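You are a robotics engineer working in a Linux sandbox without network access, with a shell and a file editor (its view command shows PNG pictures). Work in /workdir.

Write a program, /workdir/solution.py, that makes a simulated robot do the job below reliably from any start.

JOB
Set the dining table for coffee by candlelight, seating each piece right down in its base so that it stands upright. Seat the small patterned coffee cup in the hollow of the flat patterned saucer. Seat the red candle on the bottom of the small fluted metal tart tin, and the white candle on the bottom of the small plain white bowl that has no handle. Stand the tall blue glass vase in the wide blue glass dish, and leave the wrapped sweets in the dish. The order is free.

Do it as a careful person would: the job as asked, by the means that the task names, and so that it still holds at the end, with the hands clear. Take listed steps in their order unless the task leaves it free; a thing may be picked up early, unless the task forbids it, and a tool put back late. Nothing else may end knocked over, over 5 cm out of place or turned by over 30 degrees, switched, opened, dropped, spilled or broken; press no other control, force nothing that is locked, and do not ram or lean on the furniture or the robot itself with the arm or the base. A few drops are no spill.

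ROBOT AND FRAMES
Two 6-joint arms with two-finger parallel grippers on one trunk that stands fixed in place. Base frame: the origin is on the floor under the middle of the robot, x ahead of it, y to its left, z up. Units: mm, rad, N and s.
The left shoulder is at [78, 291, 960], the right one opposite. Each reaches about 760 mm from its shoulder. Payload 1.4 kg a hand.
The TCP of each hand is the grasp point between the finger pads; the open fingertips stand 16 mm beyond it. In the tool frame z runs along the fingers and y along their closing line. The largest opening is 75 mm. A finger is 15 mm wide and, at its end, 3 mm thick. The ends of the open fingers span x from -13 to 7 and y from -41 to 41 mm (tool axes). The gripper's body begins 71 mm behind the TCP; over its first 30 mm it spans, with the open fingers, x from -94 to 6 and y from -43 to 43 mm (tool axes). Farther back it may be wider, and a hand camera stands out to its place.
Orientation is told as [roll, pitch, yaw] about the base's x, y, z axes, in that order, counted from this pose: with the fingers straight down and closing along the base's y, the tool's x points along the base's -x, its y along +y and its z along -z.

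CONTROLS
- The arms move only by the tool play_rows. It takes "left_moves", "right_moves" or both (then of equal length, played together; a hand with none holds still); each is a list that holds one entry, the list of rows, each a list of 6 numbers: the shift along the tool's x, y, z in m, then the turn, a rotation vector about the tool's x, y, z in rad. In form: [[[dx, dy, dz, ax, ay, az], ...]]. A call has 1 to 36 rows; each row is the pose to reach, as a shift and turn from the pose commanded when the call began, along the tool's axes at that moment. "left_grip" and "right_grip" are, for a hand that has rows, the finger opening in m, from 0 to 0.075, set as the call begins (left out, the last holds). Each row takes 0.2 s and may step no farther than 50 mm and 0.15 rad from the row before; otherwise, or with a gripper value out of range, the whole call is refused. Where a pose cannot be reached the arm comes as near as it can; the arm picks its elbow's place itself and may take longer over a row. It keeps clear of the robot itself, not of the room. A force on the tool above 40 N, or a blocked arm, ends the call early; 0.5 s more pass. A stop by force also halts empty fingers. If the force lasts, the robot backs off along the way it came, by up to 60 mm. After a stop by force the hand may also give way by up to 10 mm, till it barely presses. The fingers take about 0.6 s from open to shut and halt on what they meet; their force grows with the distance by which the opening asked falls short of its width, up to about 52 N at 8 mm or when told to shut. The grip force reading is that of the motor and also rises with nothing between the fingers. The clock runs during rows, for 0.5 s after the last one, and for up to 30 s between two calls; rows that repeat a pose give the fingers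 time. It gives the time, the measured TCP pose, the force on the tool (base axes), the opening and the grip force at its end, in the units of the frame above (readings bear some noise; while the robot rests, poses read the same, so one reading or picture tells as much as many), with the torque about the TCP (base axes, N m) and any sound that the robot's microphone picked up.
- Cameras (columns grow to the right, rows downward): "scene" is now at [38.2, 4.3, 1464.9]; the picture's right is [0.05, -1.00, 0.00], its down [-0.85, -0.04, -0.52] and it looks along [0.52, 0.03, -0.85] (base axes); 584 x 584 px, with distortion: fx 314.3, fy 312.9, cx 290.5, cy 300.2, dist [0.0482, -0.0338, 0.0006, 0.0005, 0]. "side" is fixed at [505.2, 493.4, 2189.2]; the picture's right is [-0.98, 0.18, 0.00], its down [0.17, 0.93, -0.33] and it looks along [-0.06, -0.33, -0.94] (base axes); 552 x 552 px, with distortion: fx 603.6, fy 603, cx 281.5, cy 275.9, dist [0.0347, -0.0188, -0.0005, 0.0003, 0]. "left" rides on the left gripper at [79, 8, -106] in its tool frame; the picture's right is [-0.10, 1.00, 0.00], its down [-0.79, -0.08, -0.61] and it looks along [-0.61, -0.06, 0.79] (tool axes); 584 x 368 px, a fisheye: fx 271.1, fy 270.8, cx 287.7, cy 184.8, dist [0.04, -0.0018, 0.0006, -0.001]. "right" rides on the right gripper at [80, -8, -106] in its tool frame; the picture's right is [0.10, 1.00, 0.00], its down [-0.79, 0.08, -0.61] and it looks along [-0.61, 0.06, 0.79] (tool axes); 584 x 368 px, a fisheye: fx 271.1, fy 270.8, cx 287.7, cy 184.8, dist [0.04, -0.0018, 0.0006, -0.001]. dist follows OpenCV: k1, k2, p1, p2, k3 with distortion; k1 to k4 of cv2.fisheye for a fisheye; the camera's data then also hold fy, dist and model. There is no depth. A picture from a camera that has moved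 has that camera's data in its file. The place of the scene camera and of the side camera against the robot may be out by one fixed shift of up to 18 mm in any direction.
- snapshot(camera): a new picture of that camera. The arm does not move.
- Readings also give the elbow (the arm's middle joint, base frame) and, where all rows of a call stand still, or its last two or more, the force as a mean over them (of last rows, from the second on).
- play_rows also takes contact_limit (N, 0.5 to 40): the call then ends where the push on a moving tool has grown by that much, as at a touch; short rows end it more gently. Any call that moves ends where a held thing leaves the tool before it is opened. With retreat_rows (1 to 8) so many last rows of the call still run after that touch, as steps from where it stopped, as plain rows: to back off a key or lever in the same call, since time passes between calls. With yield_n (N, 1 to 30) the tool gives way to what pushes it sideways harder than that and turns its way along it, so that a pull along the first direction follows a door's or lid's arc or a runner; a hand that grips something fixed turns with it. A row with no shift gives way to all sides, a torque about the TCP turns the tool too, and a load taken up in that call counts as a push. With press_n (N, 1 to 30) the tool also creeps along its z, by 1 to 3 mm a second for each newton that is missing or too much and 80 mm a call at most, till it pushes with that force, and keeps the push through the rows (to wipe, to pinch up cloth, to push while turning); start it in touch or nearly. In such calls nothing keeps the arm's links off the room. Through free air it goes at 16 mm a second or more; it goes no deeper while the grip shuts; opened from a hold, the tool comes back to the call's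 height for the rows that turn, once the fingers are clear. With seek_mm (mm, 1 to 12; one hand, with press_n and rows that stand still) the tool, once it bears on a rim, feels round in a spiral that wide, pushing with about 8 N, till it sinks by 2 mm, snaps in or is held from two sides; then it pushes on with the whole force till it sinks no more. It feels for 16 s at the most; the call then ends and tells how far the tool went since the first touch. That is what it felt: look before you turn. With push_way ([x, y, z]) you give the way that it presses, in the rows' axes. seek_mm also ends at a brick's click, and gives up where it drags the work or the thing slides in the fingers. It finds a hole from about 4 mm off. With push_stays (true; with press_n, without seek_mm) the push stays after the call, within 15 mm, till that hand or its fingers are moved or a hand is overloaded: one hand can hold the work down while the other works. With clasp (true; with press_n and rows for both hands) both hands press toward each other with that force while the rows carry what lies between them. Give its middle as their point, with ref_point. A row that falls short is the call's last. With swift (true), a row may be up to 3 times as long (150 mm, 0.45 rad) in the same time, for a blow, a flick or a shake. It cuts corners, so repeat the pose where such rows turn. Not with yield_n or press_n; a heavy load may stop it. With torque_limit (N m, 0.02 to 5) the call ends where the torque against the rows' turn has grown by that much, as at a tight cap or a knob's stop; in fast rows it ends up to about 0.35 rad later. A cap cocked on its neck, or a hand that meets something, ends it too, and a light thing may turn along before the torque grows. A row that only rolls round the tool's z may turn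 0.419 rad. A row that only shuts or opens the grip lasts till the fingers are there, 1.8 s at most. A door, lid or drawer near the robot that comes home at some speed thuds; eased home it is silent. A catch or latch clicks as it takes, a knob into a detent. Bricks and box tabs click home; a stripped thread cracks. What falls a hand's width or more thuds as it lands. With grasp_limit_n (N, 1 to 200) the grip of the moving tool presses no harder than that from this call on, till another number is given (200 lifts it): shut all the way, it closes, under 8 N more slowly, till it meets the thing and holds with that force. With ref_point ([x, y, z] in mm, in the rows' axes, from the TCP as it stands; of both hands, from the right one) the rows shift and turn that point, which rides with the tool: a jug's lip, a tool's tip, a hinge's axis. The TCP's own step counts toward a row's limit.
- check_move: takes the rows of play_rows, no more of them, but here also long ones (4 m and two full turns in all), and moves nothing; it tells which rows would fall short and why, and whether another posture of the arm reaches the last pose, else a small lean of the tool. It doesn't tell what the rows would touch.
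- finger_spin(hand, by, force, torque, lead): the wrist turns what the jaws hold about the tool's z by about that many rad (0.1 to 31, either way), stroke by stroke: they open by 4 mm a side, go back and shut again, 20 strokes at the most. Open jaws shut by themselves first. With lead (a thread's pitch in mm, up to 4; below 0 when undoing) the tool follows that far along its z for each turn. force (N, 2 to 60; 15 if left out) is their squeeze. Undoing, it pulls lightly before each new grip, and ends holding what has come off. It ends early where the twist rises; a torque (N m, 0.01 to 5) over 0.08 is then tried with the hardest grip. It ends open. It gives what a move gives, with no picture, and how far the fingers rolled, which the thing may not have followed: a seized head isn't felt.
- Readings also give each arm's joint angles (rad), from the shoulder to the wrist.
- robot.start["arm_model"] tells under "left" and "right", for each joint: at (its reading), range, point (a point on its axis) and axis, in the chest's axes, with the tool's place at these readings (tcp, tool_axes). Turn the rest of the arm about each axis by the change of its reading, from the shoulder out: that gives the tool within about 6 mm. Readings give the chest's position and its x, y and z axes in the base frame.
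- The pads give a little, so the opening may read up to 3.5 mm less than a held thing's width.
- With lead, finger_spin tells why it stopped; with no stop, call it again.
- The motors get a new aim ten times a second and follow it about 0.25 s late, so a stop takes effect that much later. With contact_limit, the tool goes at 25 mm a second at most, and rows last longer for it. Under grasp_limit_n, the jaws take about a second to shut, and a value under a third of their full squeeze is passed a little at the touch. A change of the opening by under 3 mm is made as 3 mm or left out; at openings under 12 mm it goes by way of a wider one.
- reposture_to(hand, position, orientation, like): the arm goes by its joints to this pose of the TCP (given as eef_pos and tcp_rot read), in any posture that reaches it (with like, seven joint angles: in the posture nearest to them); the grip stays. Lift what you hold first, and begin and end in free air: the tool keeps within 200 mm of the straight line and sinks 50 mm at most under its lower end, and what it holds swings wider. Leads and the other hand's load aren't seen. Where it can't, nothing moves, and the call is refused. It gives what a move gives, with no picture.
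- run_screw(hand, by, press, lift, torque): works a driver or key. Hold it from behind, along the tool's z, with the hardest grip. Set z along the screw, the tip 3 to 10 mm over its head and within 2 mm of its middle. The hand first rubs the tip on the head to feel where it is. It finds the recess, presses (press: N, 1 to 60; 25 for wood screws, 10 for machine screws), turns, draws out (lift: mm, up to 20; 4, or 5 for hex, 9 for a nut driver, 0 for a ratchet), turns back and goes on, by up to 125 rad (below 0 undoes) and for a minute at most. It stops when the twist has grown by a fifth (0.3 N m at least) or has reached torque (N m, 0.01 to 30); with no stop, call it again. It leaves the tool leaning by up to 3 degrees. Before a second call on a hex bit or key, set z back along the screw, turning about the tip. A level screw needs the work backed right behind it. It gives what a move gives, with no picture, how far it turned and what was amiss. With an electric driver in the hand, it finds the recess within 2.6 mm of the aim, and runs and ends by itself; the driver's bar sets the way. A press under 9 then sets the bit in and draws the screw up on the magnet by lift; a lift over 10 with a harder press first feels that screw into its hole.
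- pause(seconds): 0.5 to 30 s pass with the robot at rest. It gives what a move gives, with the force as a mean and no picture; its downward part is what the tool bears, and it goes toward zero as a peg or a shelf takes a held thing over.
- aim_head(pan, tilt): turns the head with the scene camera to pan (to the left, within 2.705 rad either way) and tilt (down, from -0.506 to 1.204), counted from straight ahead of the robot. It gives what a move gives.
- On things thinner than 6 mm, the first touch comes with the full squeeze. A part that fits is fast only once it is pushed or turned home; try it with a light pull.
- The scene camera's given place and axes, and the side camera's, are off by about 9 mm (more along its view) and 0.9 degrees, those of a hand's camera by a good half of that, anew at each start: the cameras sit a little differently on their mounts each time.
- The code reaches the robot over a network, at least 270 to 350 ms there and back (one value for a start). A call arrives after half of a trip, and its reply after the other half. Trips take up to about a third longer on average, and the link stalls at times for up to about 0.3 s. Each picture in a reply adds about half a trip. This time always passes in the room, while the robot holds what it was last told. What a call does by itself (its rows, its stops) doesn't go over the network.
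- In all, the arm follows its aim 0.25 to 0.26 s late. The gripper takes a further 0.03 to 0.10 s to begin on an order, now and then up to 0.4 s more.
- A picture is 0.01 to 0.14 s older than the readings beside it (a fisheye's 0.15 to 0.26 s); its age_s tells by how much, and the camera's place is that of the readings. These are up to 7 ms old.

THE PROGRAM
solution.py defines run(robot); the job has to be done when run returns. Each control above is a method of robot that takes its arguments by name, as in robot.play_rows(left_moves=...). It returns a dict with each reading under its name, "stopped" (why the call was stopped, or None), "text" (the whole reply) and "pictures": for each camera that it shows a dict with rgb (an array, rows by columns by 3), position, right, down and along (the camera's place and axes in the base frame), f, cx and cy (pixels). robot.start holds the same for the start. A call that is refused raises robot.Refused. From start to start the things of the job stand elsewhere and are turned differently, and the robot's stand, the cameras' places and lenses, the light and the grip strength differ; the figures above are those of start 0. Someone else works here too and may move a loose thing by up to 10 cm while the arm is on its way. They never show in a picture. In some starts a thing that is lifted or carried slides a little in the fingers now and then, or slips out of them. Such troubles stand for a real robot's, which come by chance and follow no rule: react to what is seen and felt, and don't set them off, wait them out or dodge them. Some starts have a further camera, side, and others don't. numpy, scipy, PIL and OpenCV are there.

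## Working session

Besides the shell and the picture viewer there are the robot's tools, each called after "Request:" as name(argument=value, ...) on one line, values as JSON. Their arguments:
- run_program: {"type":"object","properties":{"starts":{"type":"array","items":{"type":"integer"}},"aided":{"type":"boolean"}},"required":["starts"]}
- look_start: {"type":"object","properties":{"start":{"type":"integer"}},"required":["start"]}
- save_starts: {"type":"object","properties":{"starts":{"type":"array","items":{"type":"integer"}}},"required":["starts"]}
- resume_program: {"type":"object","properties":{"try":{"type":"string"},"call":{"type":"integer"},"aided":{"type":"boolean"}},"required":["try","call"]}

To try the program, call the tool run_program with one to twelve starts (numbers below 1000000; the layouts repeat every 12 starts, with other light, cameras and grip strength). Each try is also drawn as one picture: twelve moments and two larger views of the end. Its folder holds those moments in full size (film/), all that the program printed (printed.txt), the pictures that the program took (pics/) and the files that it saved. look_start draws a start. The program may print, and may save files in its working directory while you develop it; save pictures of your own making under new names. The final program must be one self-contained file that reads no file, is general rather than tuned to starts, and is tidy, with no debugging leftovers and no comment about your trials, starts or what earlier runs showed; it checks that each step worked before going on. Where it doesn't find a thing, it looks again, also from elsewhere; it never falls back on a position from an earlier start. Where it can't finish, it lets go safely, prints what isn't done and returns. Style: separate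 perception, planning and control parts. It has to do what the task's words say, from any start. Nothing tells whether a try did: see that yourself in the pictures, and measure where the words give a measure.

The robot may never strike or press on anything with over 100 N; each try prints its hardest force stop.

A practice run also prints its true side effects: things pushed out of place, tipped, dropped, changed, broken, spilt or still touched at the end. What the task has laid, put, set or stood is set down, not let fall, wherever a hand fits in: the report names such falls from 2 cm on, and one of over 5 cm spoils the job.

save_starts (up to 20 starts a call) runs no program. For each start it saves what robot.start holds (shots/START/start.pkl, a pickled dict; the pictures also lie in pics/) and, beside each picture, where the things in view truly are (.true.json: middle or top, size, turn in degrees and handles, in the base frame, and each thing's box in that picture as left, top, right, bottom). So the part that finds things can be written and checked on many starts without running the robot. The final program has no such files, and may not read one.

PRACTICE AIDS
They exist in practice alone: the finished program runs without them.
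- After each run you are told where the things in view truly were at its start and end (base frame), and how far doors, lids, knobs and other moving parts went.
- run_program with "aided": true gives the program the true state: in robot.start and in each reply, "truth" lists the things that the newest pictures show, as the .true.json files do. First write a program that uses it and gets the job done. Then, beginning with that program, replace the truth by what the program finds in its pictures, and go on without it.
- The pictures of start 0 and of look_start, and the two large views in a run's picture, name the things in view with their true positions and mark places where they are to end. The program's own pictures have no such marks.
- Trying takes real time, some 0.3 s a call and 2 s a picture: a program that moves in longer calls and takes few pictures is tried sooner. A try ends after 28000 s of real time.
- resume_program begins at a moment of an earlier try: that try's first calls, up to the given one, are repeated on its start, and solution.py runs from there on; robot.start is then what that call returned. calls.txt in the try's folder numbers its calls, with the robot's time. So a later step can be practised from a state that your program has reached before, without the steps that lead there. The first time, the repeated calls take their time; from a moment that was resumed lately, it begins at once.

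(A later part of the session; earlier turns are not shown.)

View /workdir/view/scenes0.png

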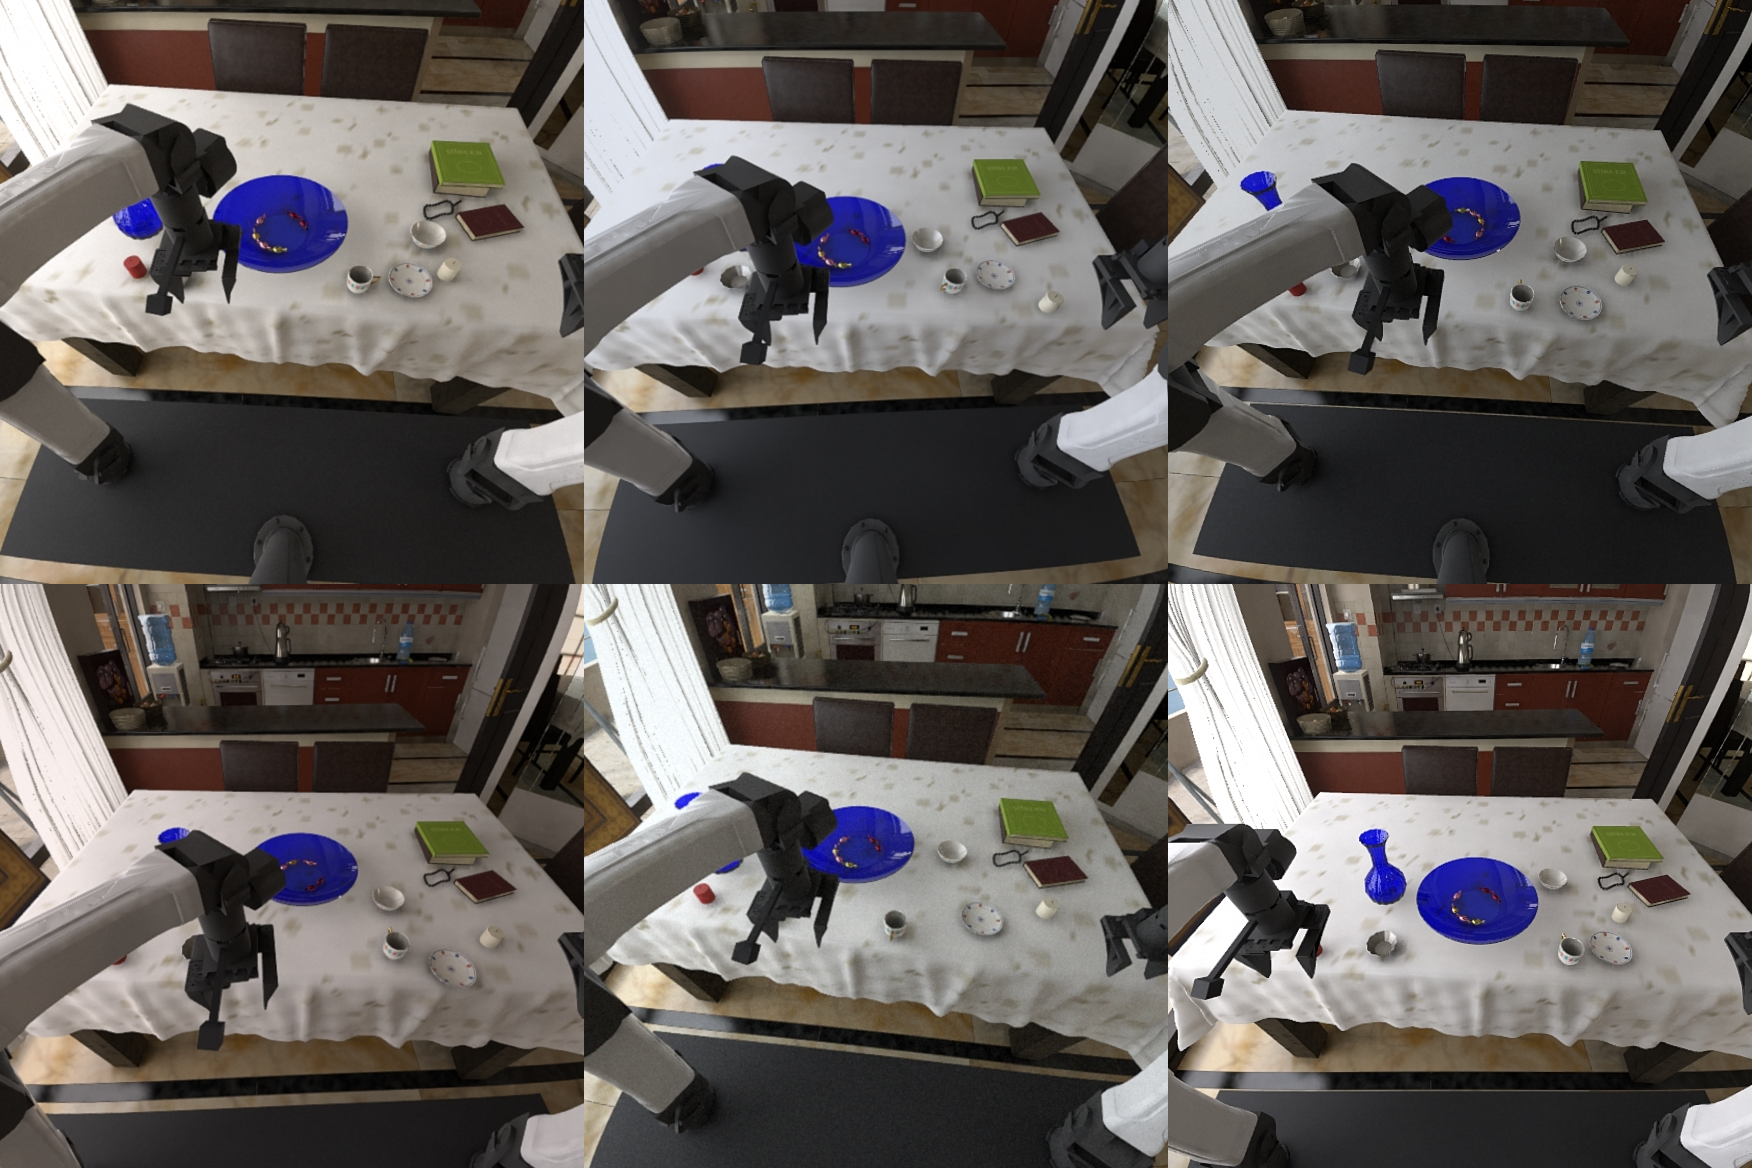

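View /workdir/view/scenes1.png

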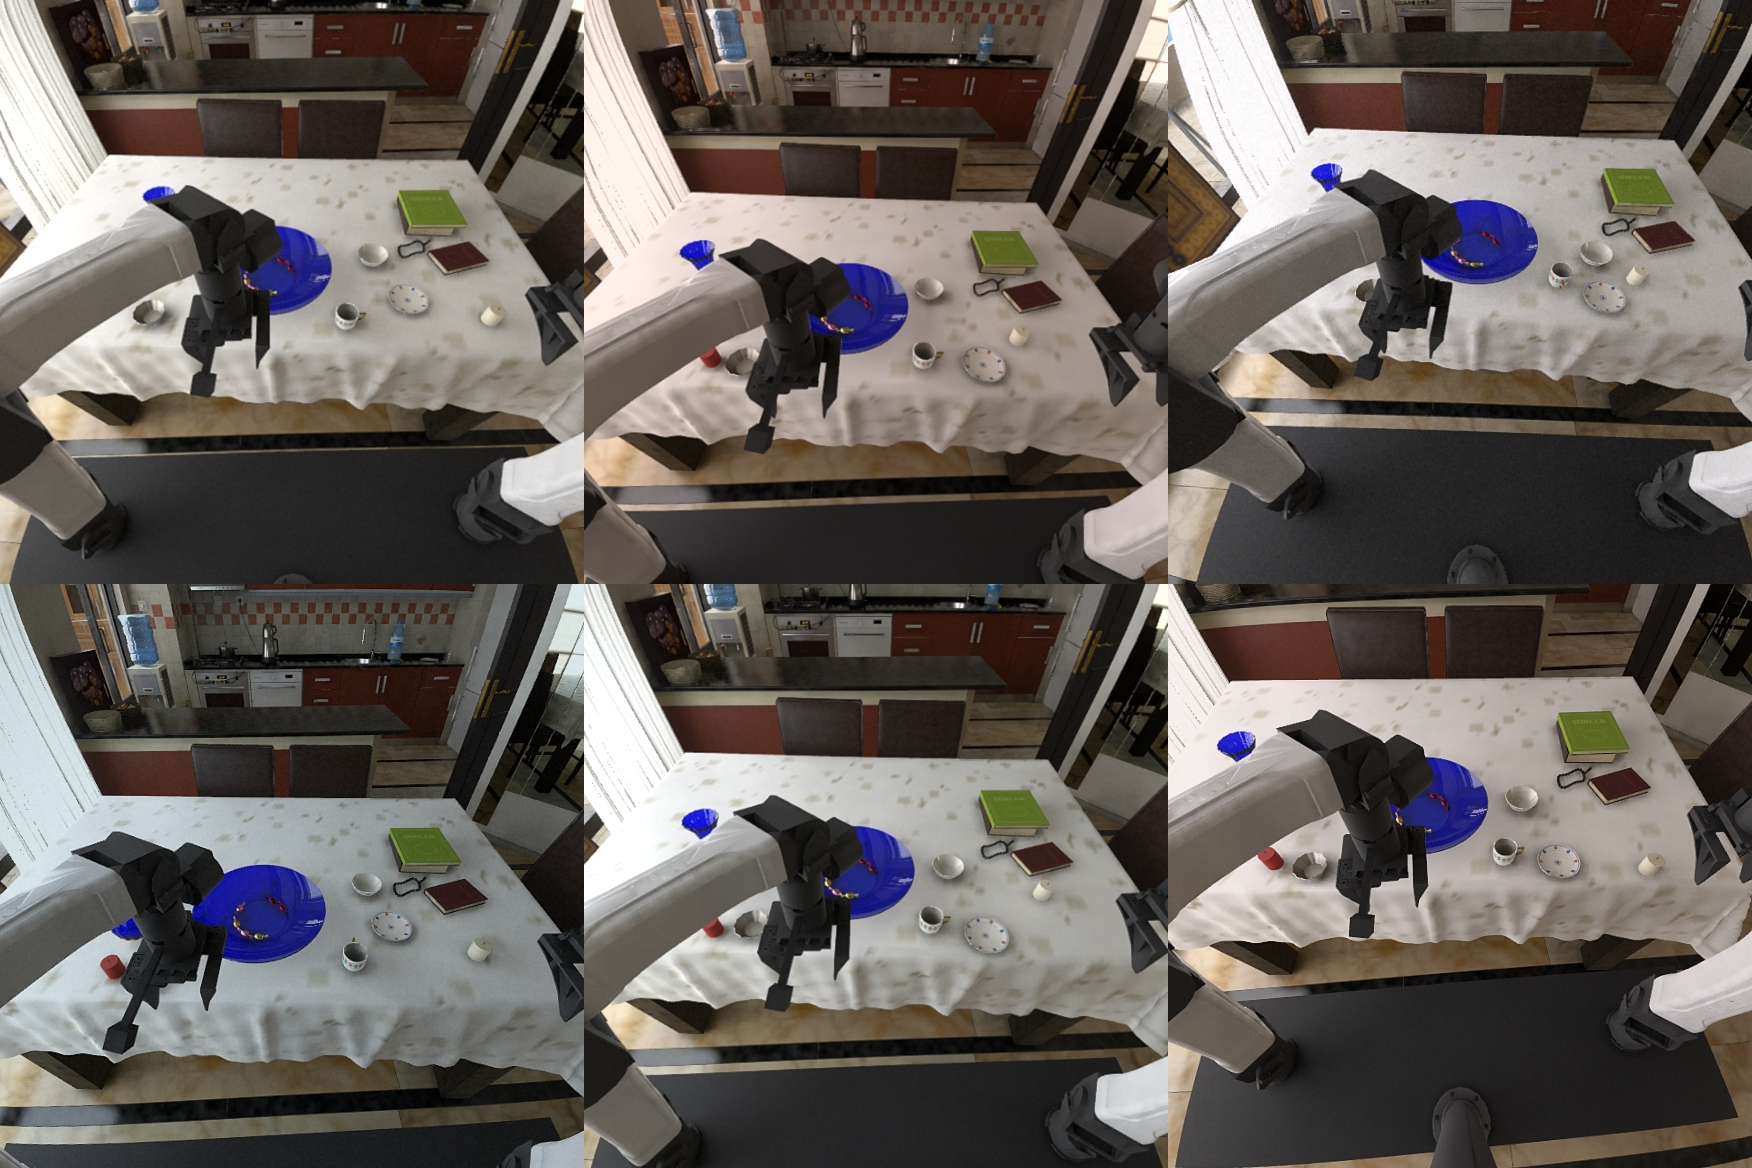

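```bash
cd /workdir; python3 - <<'E'
from PIL import Image
W=Image.new('RGB',(552*3,552*2))
for i in range(6):
    W.paste(Image.open(f'/workdir/shots/{i+1}/pics/000_side.png'),((i%3)*552,(i//3)*552))
W.save(f'/workdir/view/sides.png')
W=Image.new('RGB',(1600,1200))
W.paste(Image.open('shots/5/pics/000_scene.png').crop((170,225,370,385)).resize((800,640),Image.LANCZOS),(0,0))
W.paste(Image.open('shots/0/pics/000_scene.png').crop((330,180,530,320)).resize((800,560),Image.LANCZOS),(800,0))
W.paste(Image.open('shots/0/pics/000_left.png').crop((340,140,540,368)).resize((490,560),Image.LANCZOS),(0,640))
W.paste(Image.open('shots/12/pics/000_right.png').resize((876,552),Image.LANCZOS),(600,640))
W.save('view/zoom.png')
E
```

```text
(no output)
```

View /workdir/view/sides.png

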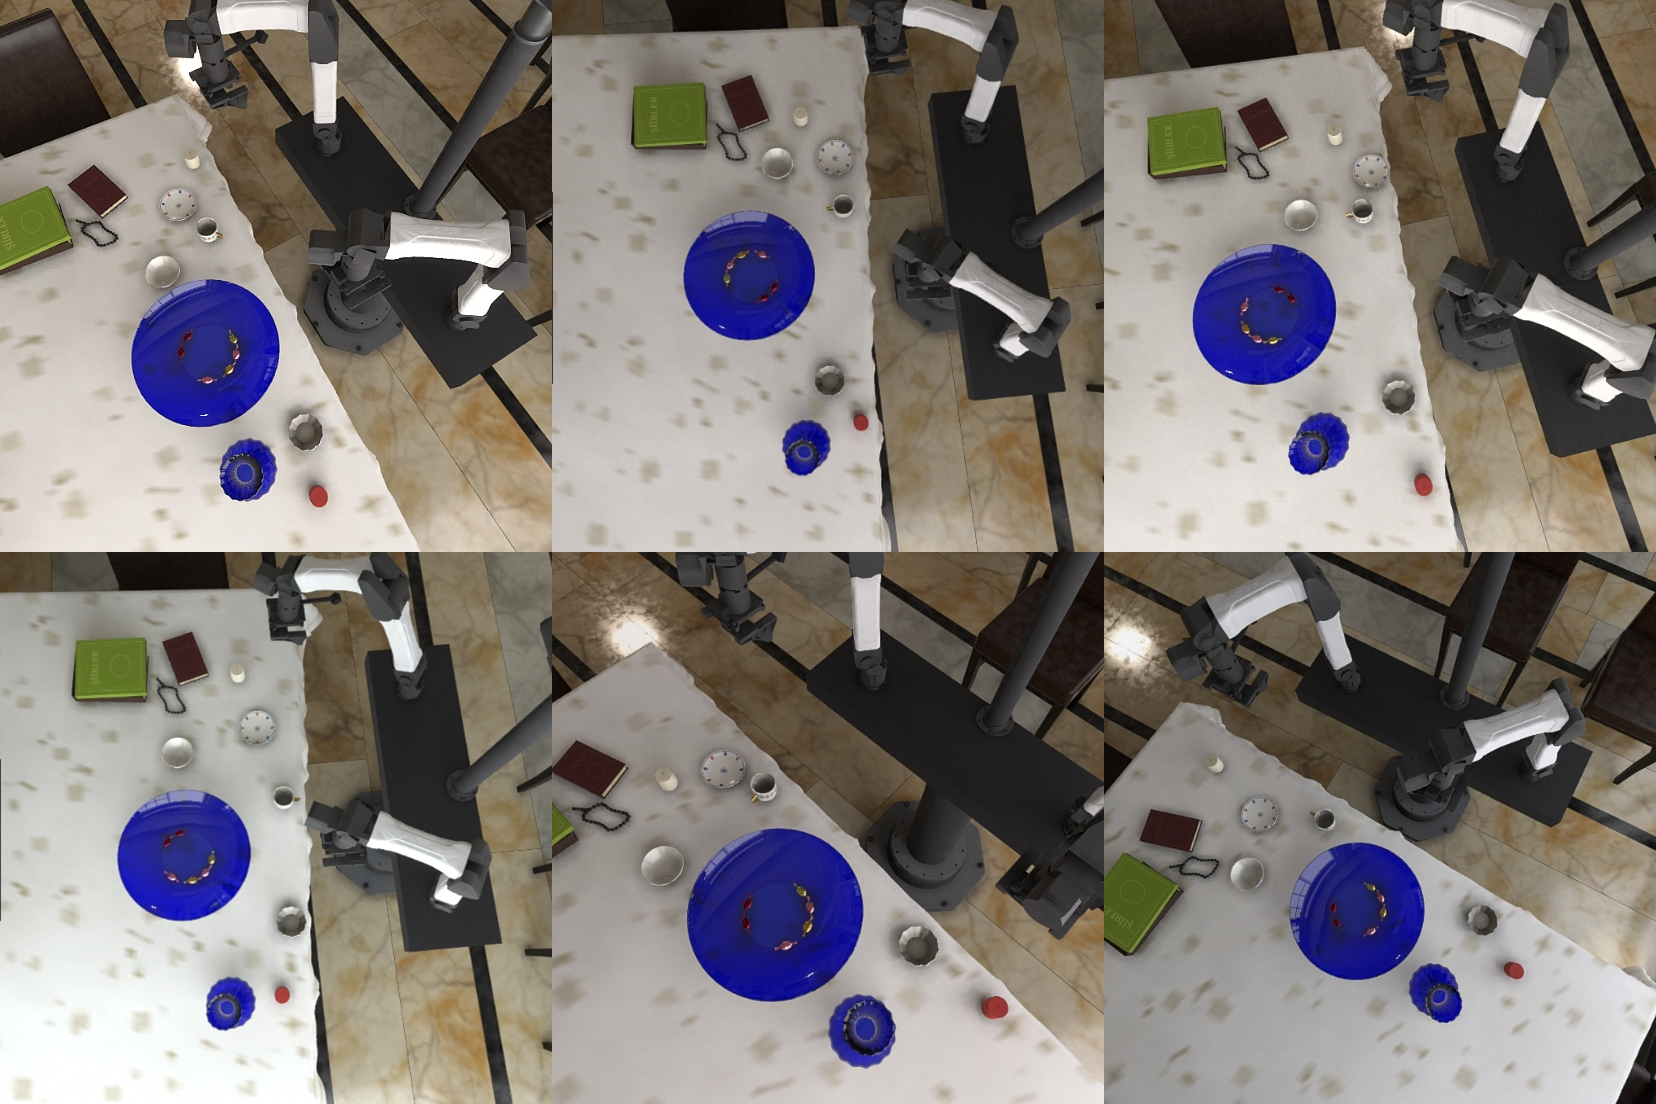

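View /workdir/view/zoom.png

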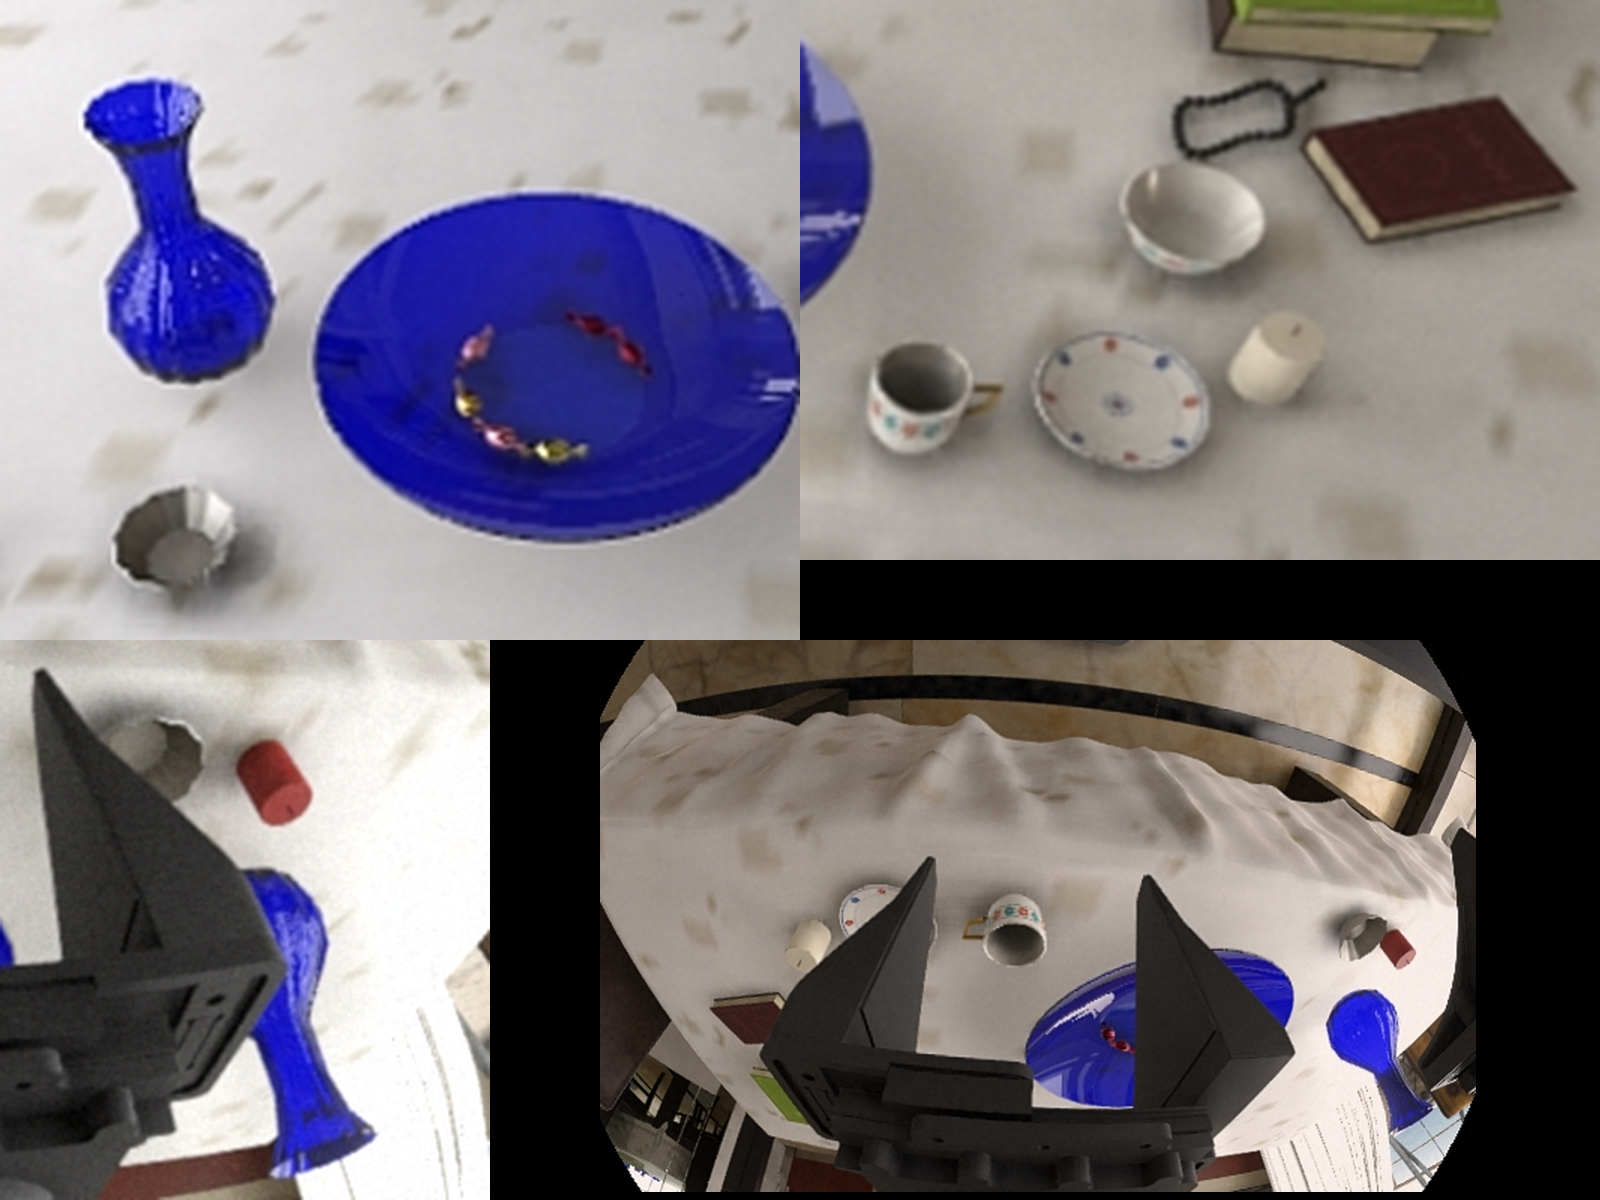

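```bash
cd /workdir; cat > dev/kin.py <<'E'
import numpy as np, pickle
from scipy.spatial.transform import Rotation as Rot
DOWN=np.diag([-1.,1,-1])
def rv(v): return Rot.from_rotvec(v).as_matrix()
def rot_read(rpy): return Rot.from_euler('xyz',rpy).as_matrix()@DOWN
class Chain:
    def __init__(s,m,chest):
        k=[i for i,a in enumerate(m['axis']) if np.linalg.norm(a)>.5]
        s.k=k
        s.at=np.array(m['at'])[k]; s.rng=np.array(m['range'])[k]
        s.pt=np.array(m['point'])[k]+chest; s.ax=np.array(m['axis'])[k]; s.ax/=np.linalg.norm(s.ax,axis=1)[:,None]
        s.tcp=np.array(m['tcp'])+chest; s.R=np.array(m['tool_axes']).T
        u,_,v=np.linalg.svd(s.R); s.R=u@v
    def fk(s,q):
        R=np.eye(3); t=np.zeros(3); P=[];A=[]
        for i in range(6):
            P.append(R@s.pt[i]+t); A.append(R@s.ax[i])
            r=rv(s.ax[i]*(q[i]-s.at[i]))
            t=t+R@(s.pt[i]-r@s.pt[i]); R=R@r
        return R@s.tcp+t,R@s.R,np.array(P),np.array(A)
    def ik(s,p,R,q0,n=60):
        q=np.array(q0,float)
        for it in range(n):
            pp,RR,P,A=s.fk(q)
            e=np.r_[p-pp,200*Rot.from_matrix(R@RR.T).as_rotvec()]
            if np.linalg.norm(e)<.05: break
            J=np.vstack([np.cross(A,pp-P).T,200*A.T])
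            dq=np.linalg.solve(J.T@J+np.eye(6)*30,J.T@e)
            dq*=min(1,.4/np.abs(dq).max())
            q=np.clip(q+dq,s.rng[:,0],s.rng[:,1])
        return q,np.linalg.norm(e)
def tool(yaw,tilt):
    return rv([0,0,yaw])@rv([0,-tilt,0])@DOWN
E
cat > dev/reach.py <<'E'
from kin import *
d=pickle.load(open('../shots/0/start.pkl','rb'))
C=Chain(d['arm_model']['right'],np.array([0,0,960.]))
print(np.round(C.fk(np.array([0,0,np.pi/2,np.pi/2,np.pi/2,0]))[2],1), C.fk(np.array([0,0,np.pi/2,np.pi/2,np.pi/2,0]))[:2])
for s in range(1,6):
    e=pickle.load(open(f'../shots/{s}/start.pkl','rb'))
    q=np.array(e['right_joint angles'])[C.k]; p,R,_,_=C.fk(q); print(p-e['right_eef_pos'],np.degrees(Rot.from_matrix(R@rot_read(e['right_tcp_rot']).T).as_rotvec()))
for z in (860,930):
  print('z',z)
  print('     ',*['%4d'%y for y in range(0,181,15)])
  for tilt in (-40,-30,-20,-10,0,10,20,30,40,50,60):
    row=[]
    for yaw in range(0,181,15):
        best=0;q=np.array([0,.6,1.4,1.2,1.57,np.radians(min(yaw,115))])
        for r in range(350,800,10):
            qq,e=C.ik(np.array([60+r,-300,z]),tool(np.radians(yaw),np.radians(tilt)),q,30)
            if e<1: best=r;q=qq
        row.append(best)
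    print('%4d '%tilt,*['%4d'%b for b in row])
E
cd dev; time python3 reach.py
```

```text
[[  60.  -300.   919.1]
 [  80.1 -300.   960. ]
 [  80.  -300.  1224. ]
 [ 325.  -299.9 1284. ]
 [ 364.5 -300.  1210. ]
 [ 325.  -300.  1174.7]] (array([ 280.96353115, -300.02067528, 1043.64637481]), array([[-9.99999985e-01, -1.29527723e-04, -1.11117762e-04],
       [-1.29521690e-04,  9.99999990e-01, -5.42994144e-05],
       [ 1.11124794e-04, -5.42850214e-05, -9.99999992e-01]]))
[ 0.27871404  0.35292478 -0.17357567] [0.0756846  0.00759724 0.11904035]
[0.51284748 0.01549559 0.0141556 ] [-0.09514493 -0.0551418   0.00553509]
[ 0.35564177 -0.03119201  0.0505288 ] [-0.07784815  0.04699076  0.00279228]
[0.04866438 0.00293919 0.43025308] [-0.04690589 -0.04886383  0.00514178]
[ 0.12640991 -0.17005688 -0.20674567] [-0.01061225  0.01756358 -0.1107396 ]
z 860
         0   15   30   45   60   75   90  105  120  135  150  165  180
 -40     0    0    0    0  350  410  480  550    0    0    0    0    0
 -30     0    0    0  350  390  440  490    0    0    0    0    0    0
 -20   360  370  380  400  430  460  500    0    0    0    0    0    0
 -10   420  420  430  440  460  480  510    0    0    0    0    0    0
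   0   470  470  470  480  490  500  510    0    0    0    0    0    0
  10   510  510  510  510  510  510    0    0    0    0    0    0    0
  20   550  550  550  540  530  520    0    0    0    0    0    0    0
  30   600  600  590  570  550  530    0    0    0    0    0    0    0
  40   640  640  620  600  570  540    0    0    0    0    0    0    0
  50   680  680  660  630  590  540    0    0    0    0    0    0    0
  60   720  710  690  660  610  550    0    0    0    0    0    0    0
z 930
         0   15   30   45   60   75   90  105  120  135  150  165  180
 -40     0    0    0    0    0    0  440  530    0    0    0    0    0
 -30     0    0    0    0    0  390  460    0    0    0    0    0    0
 -20     0    0    0    0  380  420  470    0    0    0    0    0    0
 -10   360  370  380  390  420  440  470    0    0    0    0    0    0
   0   430  430  430  440  450  460  470    0    0    0    0    0    0
  10   480  480  480  480  480  480    0    0    0    0    0    0    0
  20   530  530  520  520  500  490    0    0    0    0    0    0    0
  30   570  570  560  550  530  500    0    0    0    0    0    0    0
  40   620  620  600  580  550  510    0    0    0    0    0    0    0
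  50   660  660  640  610  570  520    0    0    0    0    0    0    0
  60   700  700  680  650  600  520    0    0    0    0    0    0    0
real	0m54.919s
user	0m54.889s
sys	0m0.104s
```

```bash
cd /workdir; cat > dev/base_explore.py <<'E'
import numpy as np, pickle, time
from scipy.spatial.transform import Rotation as Rot
DOWN=np.diag([-1.,1,-1])
def rv(v): return Rot.from_rotvec(v).as_matrix()
def rot_read(rpy): return Rot.from_euler('xyz',rpy).as_matrix()@DOWN
def tool(yaw,tilt): return rv([0,0,yaw])@rv([0,-tilt,0])@DOWN
class Rec:
    def __init__(s,robot):
        s.r=robot; s.log=[('start',{},robot.start,'')]; s.last=robot.start; s.tag=''; s.Refused=robot.Refused
        s.truth={}
        s.note(robot.start)
        s.cmd={h:[np.array(robot.start[h+'_eef_pos']),rot_read(robot.start[h+'_tcp_rot'])] for h in('left','right')}
    def note(s,r):
        t=r.get('truth') or []
        if isinstance(t,dict): t=t.get('things',[])
        for x in t:
            if 'centre' in x:
                n=x['name']
                if n=='votive candle': n='red' if x['centre'][1]>0 else 'white'
                s.truth[n]=x
    def call(s,name,**k):
        t=time.time()
        r=getattr(s.r,name)(**k)
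        s.log.append((name,dict(k,cmd={h:[v.copy() for v in c] for h,c in s.cmd.items()},real=time.time()-t),r,s.tag))
        if 'left_eef_pos' in r: s.last=r
        s.note(r)
        return r
    def pose(s,h): return np.array(s.last[h+'_eef_pos']),rot_read(s.last[h+'_tcp_rot'])
    def go(s,h,p,R=None,step=35,grip=None,hold=1,**k):
        p0,R0=s.cmd[h]
        R=R0 if R is None else R
        d=R0.T@(np.array(p,float)-p0); w=Rot.from_matrix(R0.T@R).as_rotvec()
        n=int(np.ceil(max(np.linalg.norm(d)/step,np.linalg.norm(w)/.12,1)))
        rows=[list(np.r_[d/1000,w]*(i+1)/n) for i in range(n)]
        rows+=[rows[-1]]*hold
        s.cmd[h]=[np.array(p,float),R]
        k[h+'_moves']=[rows]
        if grip is not None: k[h+'_grip']=grip/1000
        r=s.call('play_rows',**k)
        pm,Rm=s.pose(h)
        print(s.tag,h,'t%.1f'%r['time_s'],'cmd',np.round(p,1),'err',np.round(pm-p,1),np.round(np.degrees(Rot.from_matrix(Rm@R.T).as_rotvec()),1),'F',r[h+'_contact_force'],'w',r[h+'_width'],r[h+'_grip_force'],r['stopped'],list(r.get('pictures',{})))
        return r
    def snap(s,c): return s.call('snapshot',camera=c)
    def save(s): pickle.dump(s.log,open('log.pkl','wb'))
BASE={'left':np.array([60,300.]),'right':np.array([60,-300.])}
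def frame_for(h,xy):
    v=np.array(xy[:2])-BASE[h]; r=np.linalg.norm(v)
    return np.arctan2(v[1],v[0]),np.radians(np.clip((r-420)/4.6,5,55))
E
cat dev/base_explore.py > solution.py; cat >> solution.py <<'E'
def run(robot):
    s=Rec(robot)
    try: main(s)
    finally: s.save()
def main(s):
    print(s.last['truth'] if 'truth' in s.last else None)
    s.tag='park'
    for h,sg in(('left',1),('right',-1)):
        p,R=s.pose(h)
        if p[2]<1000: s.go(h,[p[0]-50,p[1],1020])
        r=s.go(h,[240,sg*480,1030],tool(sg*.7,.2))
    print(r['text'])
    r=s.call('aim_head',pan=0.,tilt=.9); print(r['text'],list(r.get('pictures',{})))
    r=s.snap('scene'); print(r['text']); s.snap('side')
    print({k:v['centre'] for k,v in s.truth.items()})
    for h,names in (('right',['coffee cup','coffee saucer','white','grounds cup']),('left',['tart tin','red'])):
        for g in (75,50,25,0,75):
            s.tag='grip%d'%g
            s.go(h,s.cmd[h][0],grip=g,hold=4); s.snap(h)
        for n in names:
            if n not in s.truth: continue
            c=np.array(s.truth[n]['centre']); top=s.truth[n]['foot_top_z'][1]
            yaw,tilt=frame_for(h,c)
            u=np.array([np.cos(yaw),np.sin(yaw),0])
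            for k,(back,up,tl) in enumerate(((60,130,min(tilt,.35)),(20,90,min(tilt+.1,.7)),(0,45,tilt))):
                s.tag=f'{n}:{k}'
                s.go(h,np.r_[c[:2],top+up]-u*back,tool(yaw,tl)); s.snap(h)
            s.snap('scene')
            s.tag='up'
            s.go(h,np.r_[c[:2],990]-u*60)
        sg=1 if h=='left' else -1
        s.tag='park'
        s.go(h,[240,sg*480,1030],tool(sg*.7,.2))
    h='left'
    for n in ('blue glass vase','blue glass dish'):
        if n not in s.truth: continue
        c=np.array(s.truth[n]['centre']); yaw,_=frame_for(h,c); u=np.array([np.cos(yaw),np.sin(yaw),0])
        for k,(back,z,tl) in enumerate(((220,1020,.6),(160,1000,.9),(110,990,1.05))):
            s.tag=f'{n}:{k}'
            s.go(h,np.r_[c[:2],z]-u*back,tool(yaw,tl)); s.snap(h)
        s.snap('scene'); s.snap('side')
        s.go(h,np.r_[c[:2],1020]-u*240)
E
```

```text
(no output)
```

Request:
run_program(starts=[0,4], aided=true)

```text
start 0: the program ran to its end; ended at 105 s after 93 calls; force stops 0; side effects: none; picture: runs/002_start0/film.png
truly, at the start (base frame, mm): votive candle middle [518.0, -375.0, 839.0], turned 74.0 degrees; grounds cup top [627.0, -339.0, 825.0], turned 157.0 degrees; coffee cup middle [470.0, -160.0, 843.0], turned -90.0 degrees; coffee saucer top [490.0, -280.0, 822.0], turned -90.0 degrees; votive candle middle [488.0, 400.0, 839.0], turned 100.0 degrees; tart tin top [470.0, 300.0, 820.0], turned -90.0 degrees; blue glass vase middle [636.0, 422.0, 931.0], turned 76.0 degrees; blue dish top [640.0, 50.0, 822.0], turned -90.0 degrees; tart tin middle [470.0, 300.0, 830.0], turned -90.0 degrees; wrapped sweet middle [571.0, 52.0, 829.0], turned -92.0 degrees; coffee saucer middle [490.0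, -280.0, 825.0], turned -90.0 degrees; wrapped sweet middle [584.0, 90.0, 829.0], turned -126.0 degrees; wrapped sweet middle [616.0, 115.0, 829.0], turned -160.0 degrees; blue glass dish middle [640.0, 50.0, 846.0], turned -90.0 degrees; wrapped sweet middle [675.0, 110.0, 829.0], turned 150.0 degrees; grounds cup middle [627.0, -339.0, 835.0], turned 157.0 degrees
truly, at the end (base frame, mm): votive candle middle [518.0, -375.0, 839.0], turned 74.0 degrees; grounds cup top [627.0, -339.0, 825.0], turned 157.0 degrees; coffee cup middle [470.0, -160.0, 843.0], turned -90.0 degrees; coffee saucer top [490.0, -280.0, 822.0], turned -90.0 degrees; votive candle middle [488.0, 400.0, 839.0], turned 100.0 degrees; tart tin top [470.0, 300.0, 820.0], turned -90.0 degrees; blue glass vase middle [636.0, 422.0, 931.0], turned 76.0 degrees; blue dish top [640.0, 50.0, 822.0], turned -90.0 degrees; tart tin middle [470.0, 300.0, 830.0], turned -90.0 degrees; wrapped sweet middle [584.0, 90.0, 829.0], turned -126.0 degrees; wrapped sweet middle [571.0, 52.0, 829.0], turned -92.0 degrees; wrapped sweet middle [616.0, 115.0, 829.0], turned -160.0 degrees; blue glass dish middle [640.0, 50.0, 846.0], turned -90.0 degrees; wrapped sweet middle [675.0, 110.0, 829.0], turned 150.0 degrees; wrapped sweet middle [669.0, -13.0, 829.0], turned 25.0 degrees; wrapped sweet middle [700.0, 15.0, 829.0], turned 60.0 degrees
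.2  0.2 -0.1] F [-1.0, -1.0, -1.0] w 49.9 0.0 None []
grip25 left t62.1 cmd [ 240.  480. 1030.] err [-1.1 -1.9 -1. ] [ 0.2  0.2 -0.1] F [-1.3, -0.6, 0.5] w 25.1 0.1 None []
grip0 left t64.5 cmd [ 240.  480. 1030.] err [-1.2 -1.7 -0.9] [ 0.2  0.2 -0.1] F [-1.2, -0.9, -1.4] w 0.0 39.7 None []
grip75 left t67.1 cmd [ 240.  480. 1030.] err [-1.1 -2.3 -1.3] [-0.1  0.3 -0.1] F [-1.7, -0.7, -2.2] w 75.0 0.0 None []
tart tin:0 left t70.1 cmd [410. 300. 973.] err [-1.2  0.6  0.7] [ 0.  -0.2  0.1] F [-3.7, 0.0, -2.1] w 75.0 0.1 None []
tart tin:1 left t71.9 cmd [450. 300. 933.] err [2.  1.1 4.7] [ 0.  -0.6  0.2] F [0.1, 1.0, 1.1] w 75.0 0.0 None []
tart tin:2 left t73.7 cmd [470. 300. 888.] err [-1.7  1.   2. ] [ 0.  -0.2  0.2] F [-4.6, 0.6, -1.2] w 75.0 0.1 None []
up left t76.4 cmd [410. 300. 990.] err [-0.7  1.1 -6.6] [-0.   1.1  0.2] F [0.0, -0.3, -2.7] w 75.0 0.2 None []
red:0 left t78.0 cmd [429.6 386.3 991. ] err [-0.9 -1.1  1.5] [ 0.  -0.1 -0.1] F [0.3, 0.8, 1.5] w 75.0 0.2 None []
red:1 left t79.8 cmd [468.5 395.4 951. ] err [-0.3 -0.7  3.6] [ 0.1 -0.5 -0. ] F [-1.7, -0.9, 0.6] w 75.0 0.0 None []
red:2 left t81.8 cmd [488. 400. 906.] err [-1.  -0.3  2.2] [ 0.1 -0.3  0. ] F [-12.1, -2.2, -2.6] w 75.0 0.0 None []
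up left t84.2 cmd [429.6 386.3 990. ] err [ 3.1  0.6 -2.9] [-0.1  0.3  0. ] F [4.3, 0.6, 1.0] w 75.0 0.1 None []
park left t86.6 cmd [ 240  480 1030] err [2.1 2.6 0. ] [0.3 0.1 0.3] F [2.3, 2.1, 2.4] w 75.0 0.1 None []
blue glass vase:0 left t88.8 cmd [ 420.8  376.4 1020. ] err [-1.3 -0.5  3.2] [-0.1 -0.4  0.1] F [-0.9, 0.5, 1.3] w 75.0 0.1 None []
blue glass vase:1 left t90.8 cmd [ 479.5  388.8 1000. ] err [-0.1  0.6  4.3] [ 0.  -0.5  0. ] F [-2.1, -0.1, 1.6] w 75.0 0.2 None []
blue glass vase:2 left t92.6 cmd [528.4 399.2 990. ] err [-0.3  0.8  3.8] [ 0.1 -0.3  0.1] F [-3.9, -0.1, 0.8] w 75.0 0.0 None []
blue glass vase:2 left t95.6 cmd [ 401.2  372.3 1020. ] err [3.7 1.4 2.6] [ 0.2 -0.6  0.2] F [5.2, -0.1, 2.7] w 75.0 0.0 None []
blue glass dish:0 left t98.0 cmd [ 438.   137.1 1020. ] err [-1.9  1.8  0.8] [-0.1 -0.3  0.4] F [-4.4, 2.1, -3.0] w 75.0 0.1 None []
blue glass dish:1 left t100.0 cmd [ 493.1  113.3 1000. ] err [0.4 0.5 6.4] [-0.3 -0.6  0.3] F [-0.7, -0.4, 2.1] w 75.0 0.1 None []
blue glass dish:2 left t101.8 cmd [539.   93.5 990. ] err [-1.6  1.1  4.7] [-0.1 -0.2  0.1] F [-1.8, 1.6, 1.2] w 75.0 0.0 None []
blue glass dish:2 left t104.8 cmd [ 419.6  145.  1020. ] err [ 3.3 -1.1  2.7] [-0.3 -0.5  0.1] F [3.3, -0.6, 1.0] w 75.0 0.2 None []

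start 4: the program ran to its end; ended at 119 s after 94 calls; force stops 0; side effects: none; picture: runs/002_start4/film.png
truly, at the start (base frame, mm): votive candle middle [549.0, -409.0, 839.0], turned -94.0 degrees; grounds cup top [737.0, -174.0, 825.0], turned -168.0 degrees; coffee cup middle [441.0, -11.0, 843.0], turned 170.0 degrees; coffee saucer top [506.0, -237.0, 822.0], turned -94.0 degrees; votive candle middle [505.0, 509.0, 839.0], turned -112.0 degrees; tart tin top [463.0, 326.0, 820.0], turned -6.0 degrees; blue glass vase middle [636.0, 512.0, 931.0], turned -43.0 degrees; blue dish top [731.0, 121.0, 822.0], turned -101.0 degrees; coffee saucer middle [506.0, -237.0, 825.0], turned -94.0 degrees; tart tin middle [463.0, 326.0, 830.0], turned -6.0 degrees; book middle [700.0, -475.0, 826.0], turned -164.0 degrees; wrapped sweet middle [664.0, 136.0, 829.0], turned -102.0 degrees; prayer beads middle [752.0, -360.0, 821.0], turned -70.0 degrees; wrapped sweet middle [684.0, 171.0, 829.0], turned -137.0 degrees
truly, at the end (base frame, mm): votive candle middle [549.0, -409.0, 839.0], turned -94.0 degrees; grounds cup top [737.0, -174.0, 825.0], turned -168.0 degrees; coffee cup middle [441.0, -11.0, 843.0], turned 170.0 degrees; coffee saucer top [506.0, -237.0, 822.0], turned -94.0 degrees; votive candle middle [505.0, 509.0, 839.0], turned -112.0 degrees; tart tin top [463.0, 326.0, 820.0], turned -6.0 degrees; blue glass vase middle [636.0, 512.0, 931.0], turned -43.0 degrees; blue dish top [731.0, 121.0, 822.0], turned -101.0 degrees; tart tin middle [463.0, 326.0, 830.0], turned -6.0 degrees; wrapped sweet middle [664.0, 136.0, 829.0], turned -102.0 degrees; wrapped sweet middle [684.0, 171.0, 829.0], turned -137.0 degrees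; wrapped sweet middle [720.0, 189.0, 829.0], turned -170.0 degrees; blue glass dish middle [731.0, 121.0, 846.0], turned -101.0 degrees; wrapped sweet middle [776.0, 173.0, 829.0], turned 140.0 degrees; wrapped sweet middle [748.0, 54.0, 829.0], turned 14.0 degrees; wrapped sweet middle [783.0, 76.0, 829.0], turned 50.0 degrees
0.1] F [0.6, -0.5, -0.3] w 50.2 0.1 None []
grip25 left t72.2 cmd [ 240.  480. 1030.] err [-2.   0.1 -0.9] [0.  0.2 0.1] F [-1.0, -1.1, -0.1] w 25.1 0.1 None []
grip0 left t74.8 cmd [ 240.  480. 1030.] err [-2.   0.1 -0.9] [0.  0.2 0.1] F [0.0, -2.5, -0.5] w 0.0 43.8 None []
grip75 left t77.5 cmd [ 240.  480. 1030.] err [-2.   0.2 -0.9] [0.  0.2 0.1] F [-0.4, -1.3, 0.0] w 74.9 0.1 None []
tart tin:0 left t80.6 cmd [403.1 322.1 973. ] err [-1.8  3.7  2.3] [ 0.1 -0.1  0.6] F [-4.4, -0.1, -2.7] w 74.9 0.0 None []
tart tin:1 left t82.7 cmd [443.  324.7 933. ] err [0.1 2.8 7.4] [ 0.  -0.6  0.3] F [0.0, 0.5, 2.2] w 74.9 0.1 None []
tart tin:2 left t84.8 cmd [463. 326. 888.] err [-3.3  0.1  2.1] [ 0.1 -0.4  0.1] F [-5.4, 0.2, 0.0] w 74.9 0.0 None []
up left t87.6 cmd [403.1 322.1 990. ] err [ 0.1  1.2 -5.1] [0.1 0.9 0.2] F [0.7, -0.2, -1.7] w 74.9 0.1 None []
red:0 left t89.7 cmd [450.7 483.5 991. ] err [-5.6  2.2  0.4] [ 0.4  0.  -0.1] F [-7.1, -3.3, -2.6] w 74.9 0.0 None []
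red:1 left t91.7 cmd [486.9 500.5 951. ] err [-1.5  2.3  5.4] [ 0.4 -0.5  0. ] F [0.2, 0.3, 1.8] w 74.9 0.1 None []
red:2 left t93.7 cmd [505. 509. 906.] err [-1.6  2.3  1.6] [ 0.4 -0.5 -0. ] F [-6.5, -3.8, -1.1] w 74.9 0.0 None []
up left t96.3 cmd [450.7 483.5 990. ] err [ 0.5  1.7 -3.1] [ 0.2 -0.2 -0. ] F [8.1, 4.1, 4.0] w 74.9 0.0 None []
park left t98.7 cmd [ 240  480 1030] err [ 4.2  4.1 -0.7] [ 0.3 -0.2  0.3] F [3.0, 1.9, 2.3] w 74.9 0.1 None []
blue glass vase:0 left t100.9 cmd [ 429.5  436.  1020. ] err [-3.4 -0.3 -0.3] [-0.6  0.5 -0. ] F [-3.6, -0.9, -2.0] w 74.9 0.1 None []
blue glass vase:1 left t103.2 cmd [ 485.8  456.7 1000. ] err [-0.7  1.5  5. ] [ 0.2 -0.3 -0.1] F [1.6, 0.6, 1.7] w 74.9 0.0 None []
blue glass vase:2 left t105.2 cmd [532.8 474.  990. ] err [-3.1  0.7  4.4] [ 0.3 -0.3  0. ] F [-1.5, -0.5, 1.6] w 74.9 0.0 None []
blue glass vase:2 left t108.5 cmd [ 410.8  429.1 1020. ] err [3.4 3.5 4.1] [ 0.3 -0.7  0.1] F [5.5, -0.7, 2.0] w 74.9 0.0 None []
blue glass dish:0 left t111.2 cmd [ 518.4  177.7 1020. ] err [-2.8 -0.1  1.9] [ 0.1 -0.7  0.5] F [-3.9, 1.9, -3.1] w 74.9 0.1 None []
blue glass dish:1 left t113.4 cmd [ 576.4  162.2 1000. ] err [-1.3 -0.7  4.9] [-0.1 -0.2  0.2] F [1.2, -0.2, 2.2] w 74.9 0.1 None []
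blue glass dish:2 left t115.5 cmd [624.7 149.4 990. ] err [-3.9 -0.7  2.2] [ 0.   0.7 -0.1] F [-0.5, -0.4, 1.8] w 74.9 0.0 None []
blue glass dish:2 left t119.0 cmd [ 499.1  182.9 1020. ] err [ 7.1 -2.4  2.2] [-0.3 -0.5 -0.1] F [4.6, -0.5, 0.3] w 74.9 0.0 None []
```

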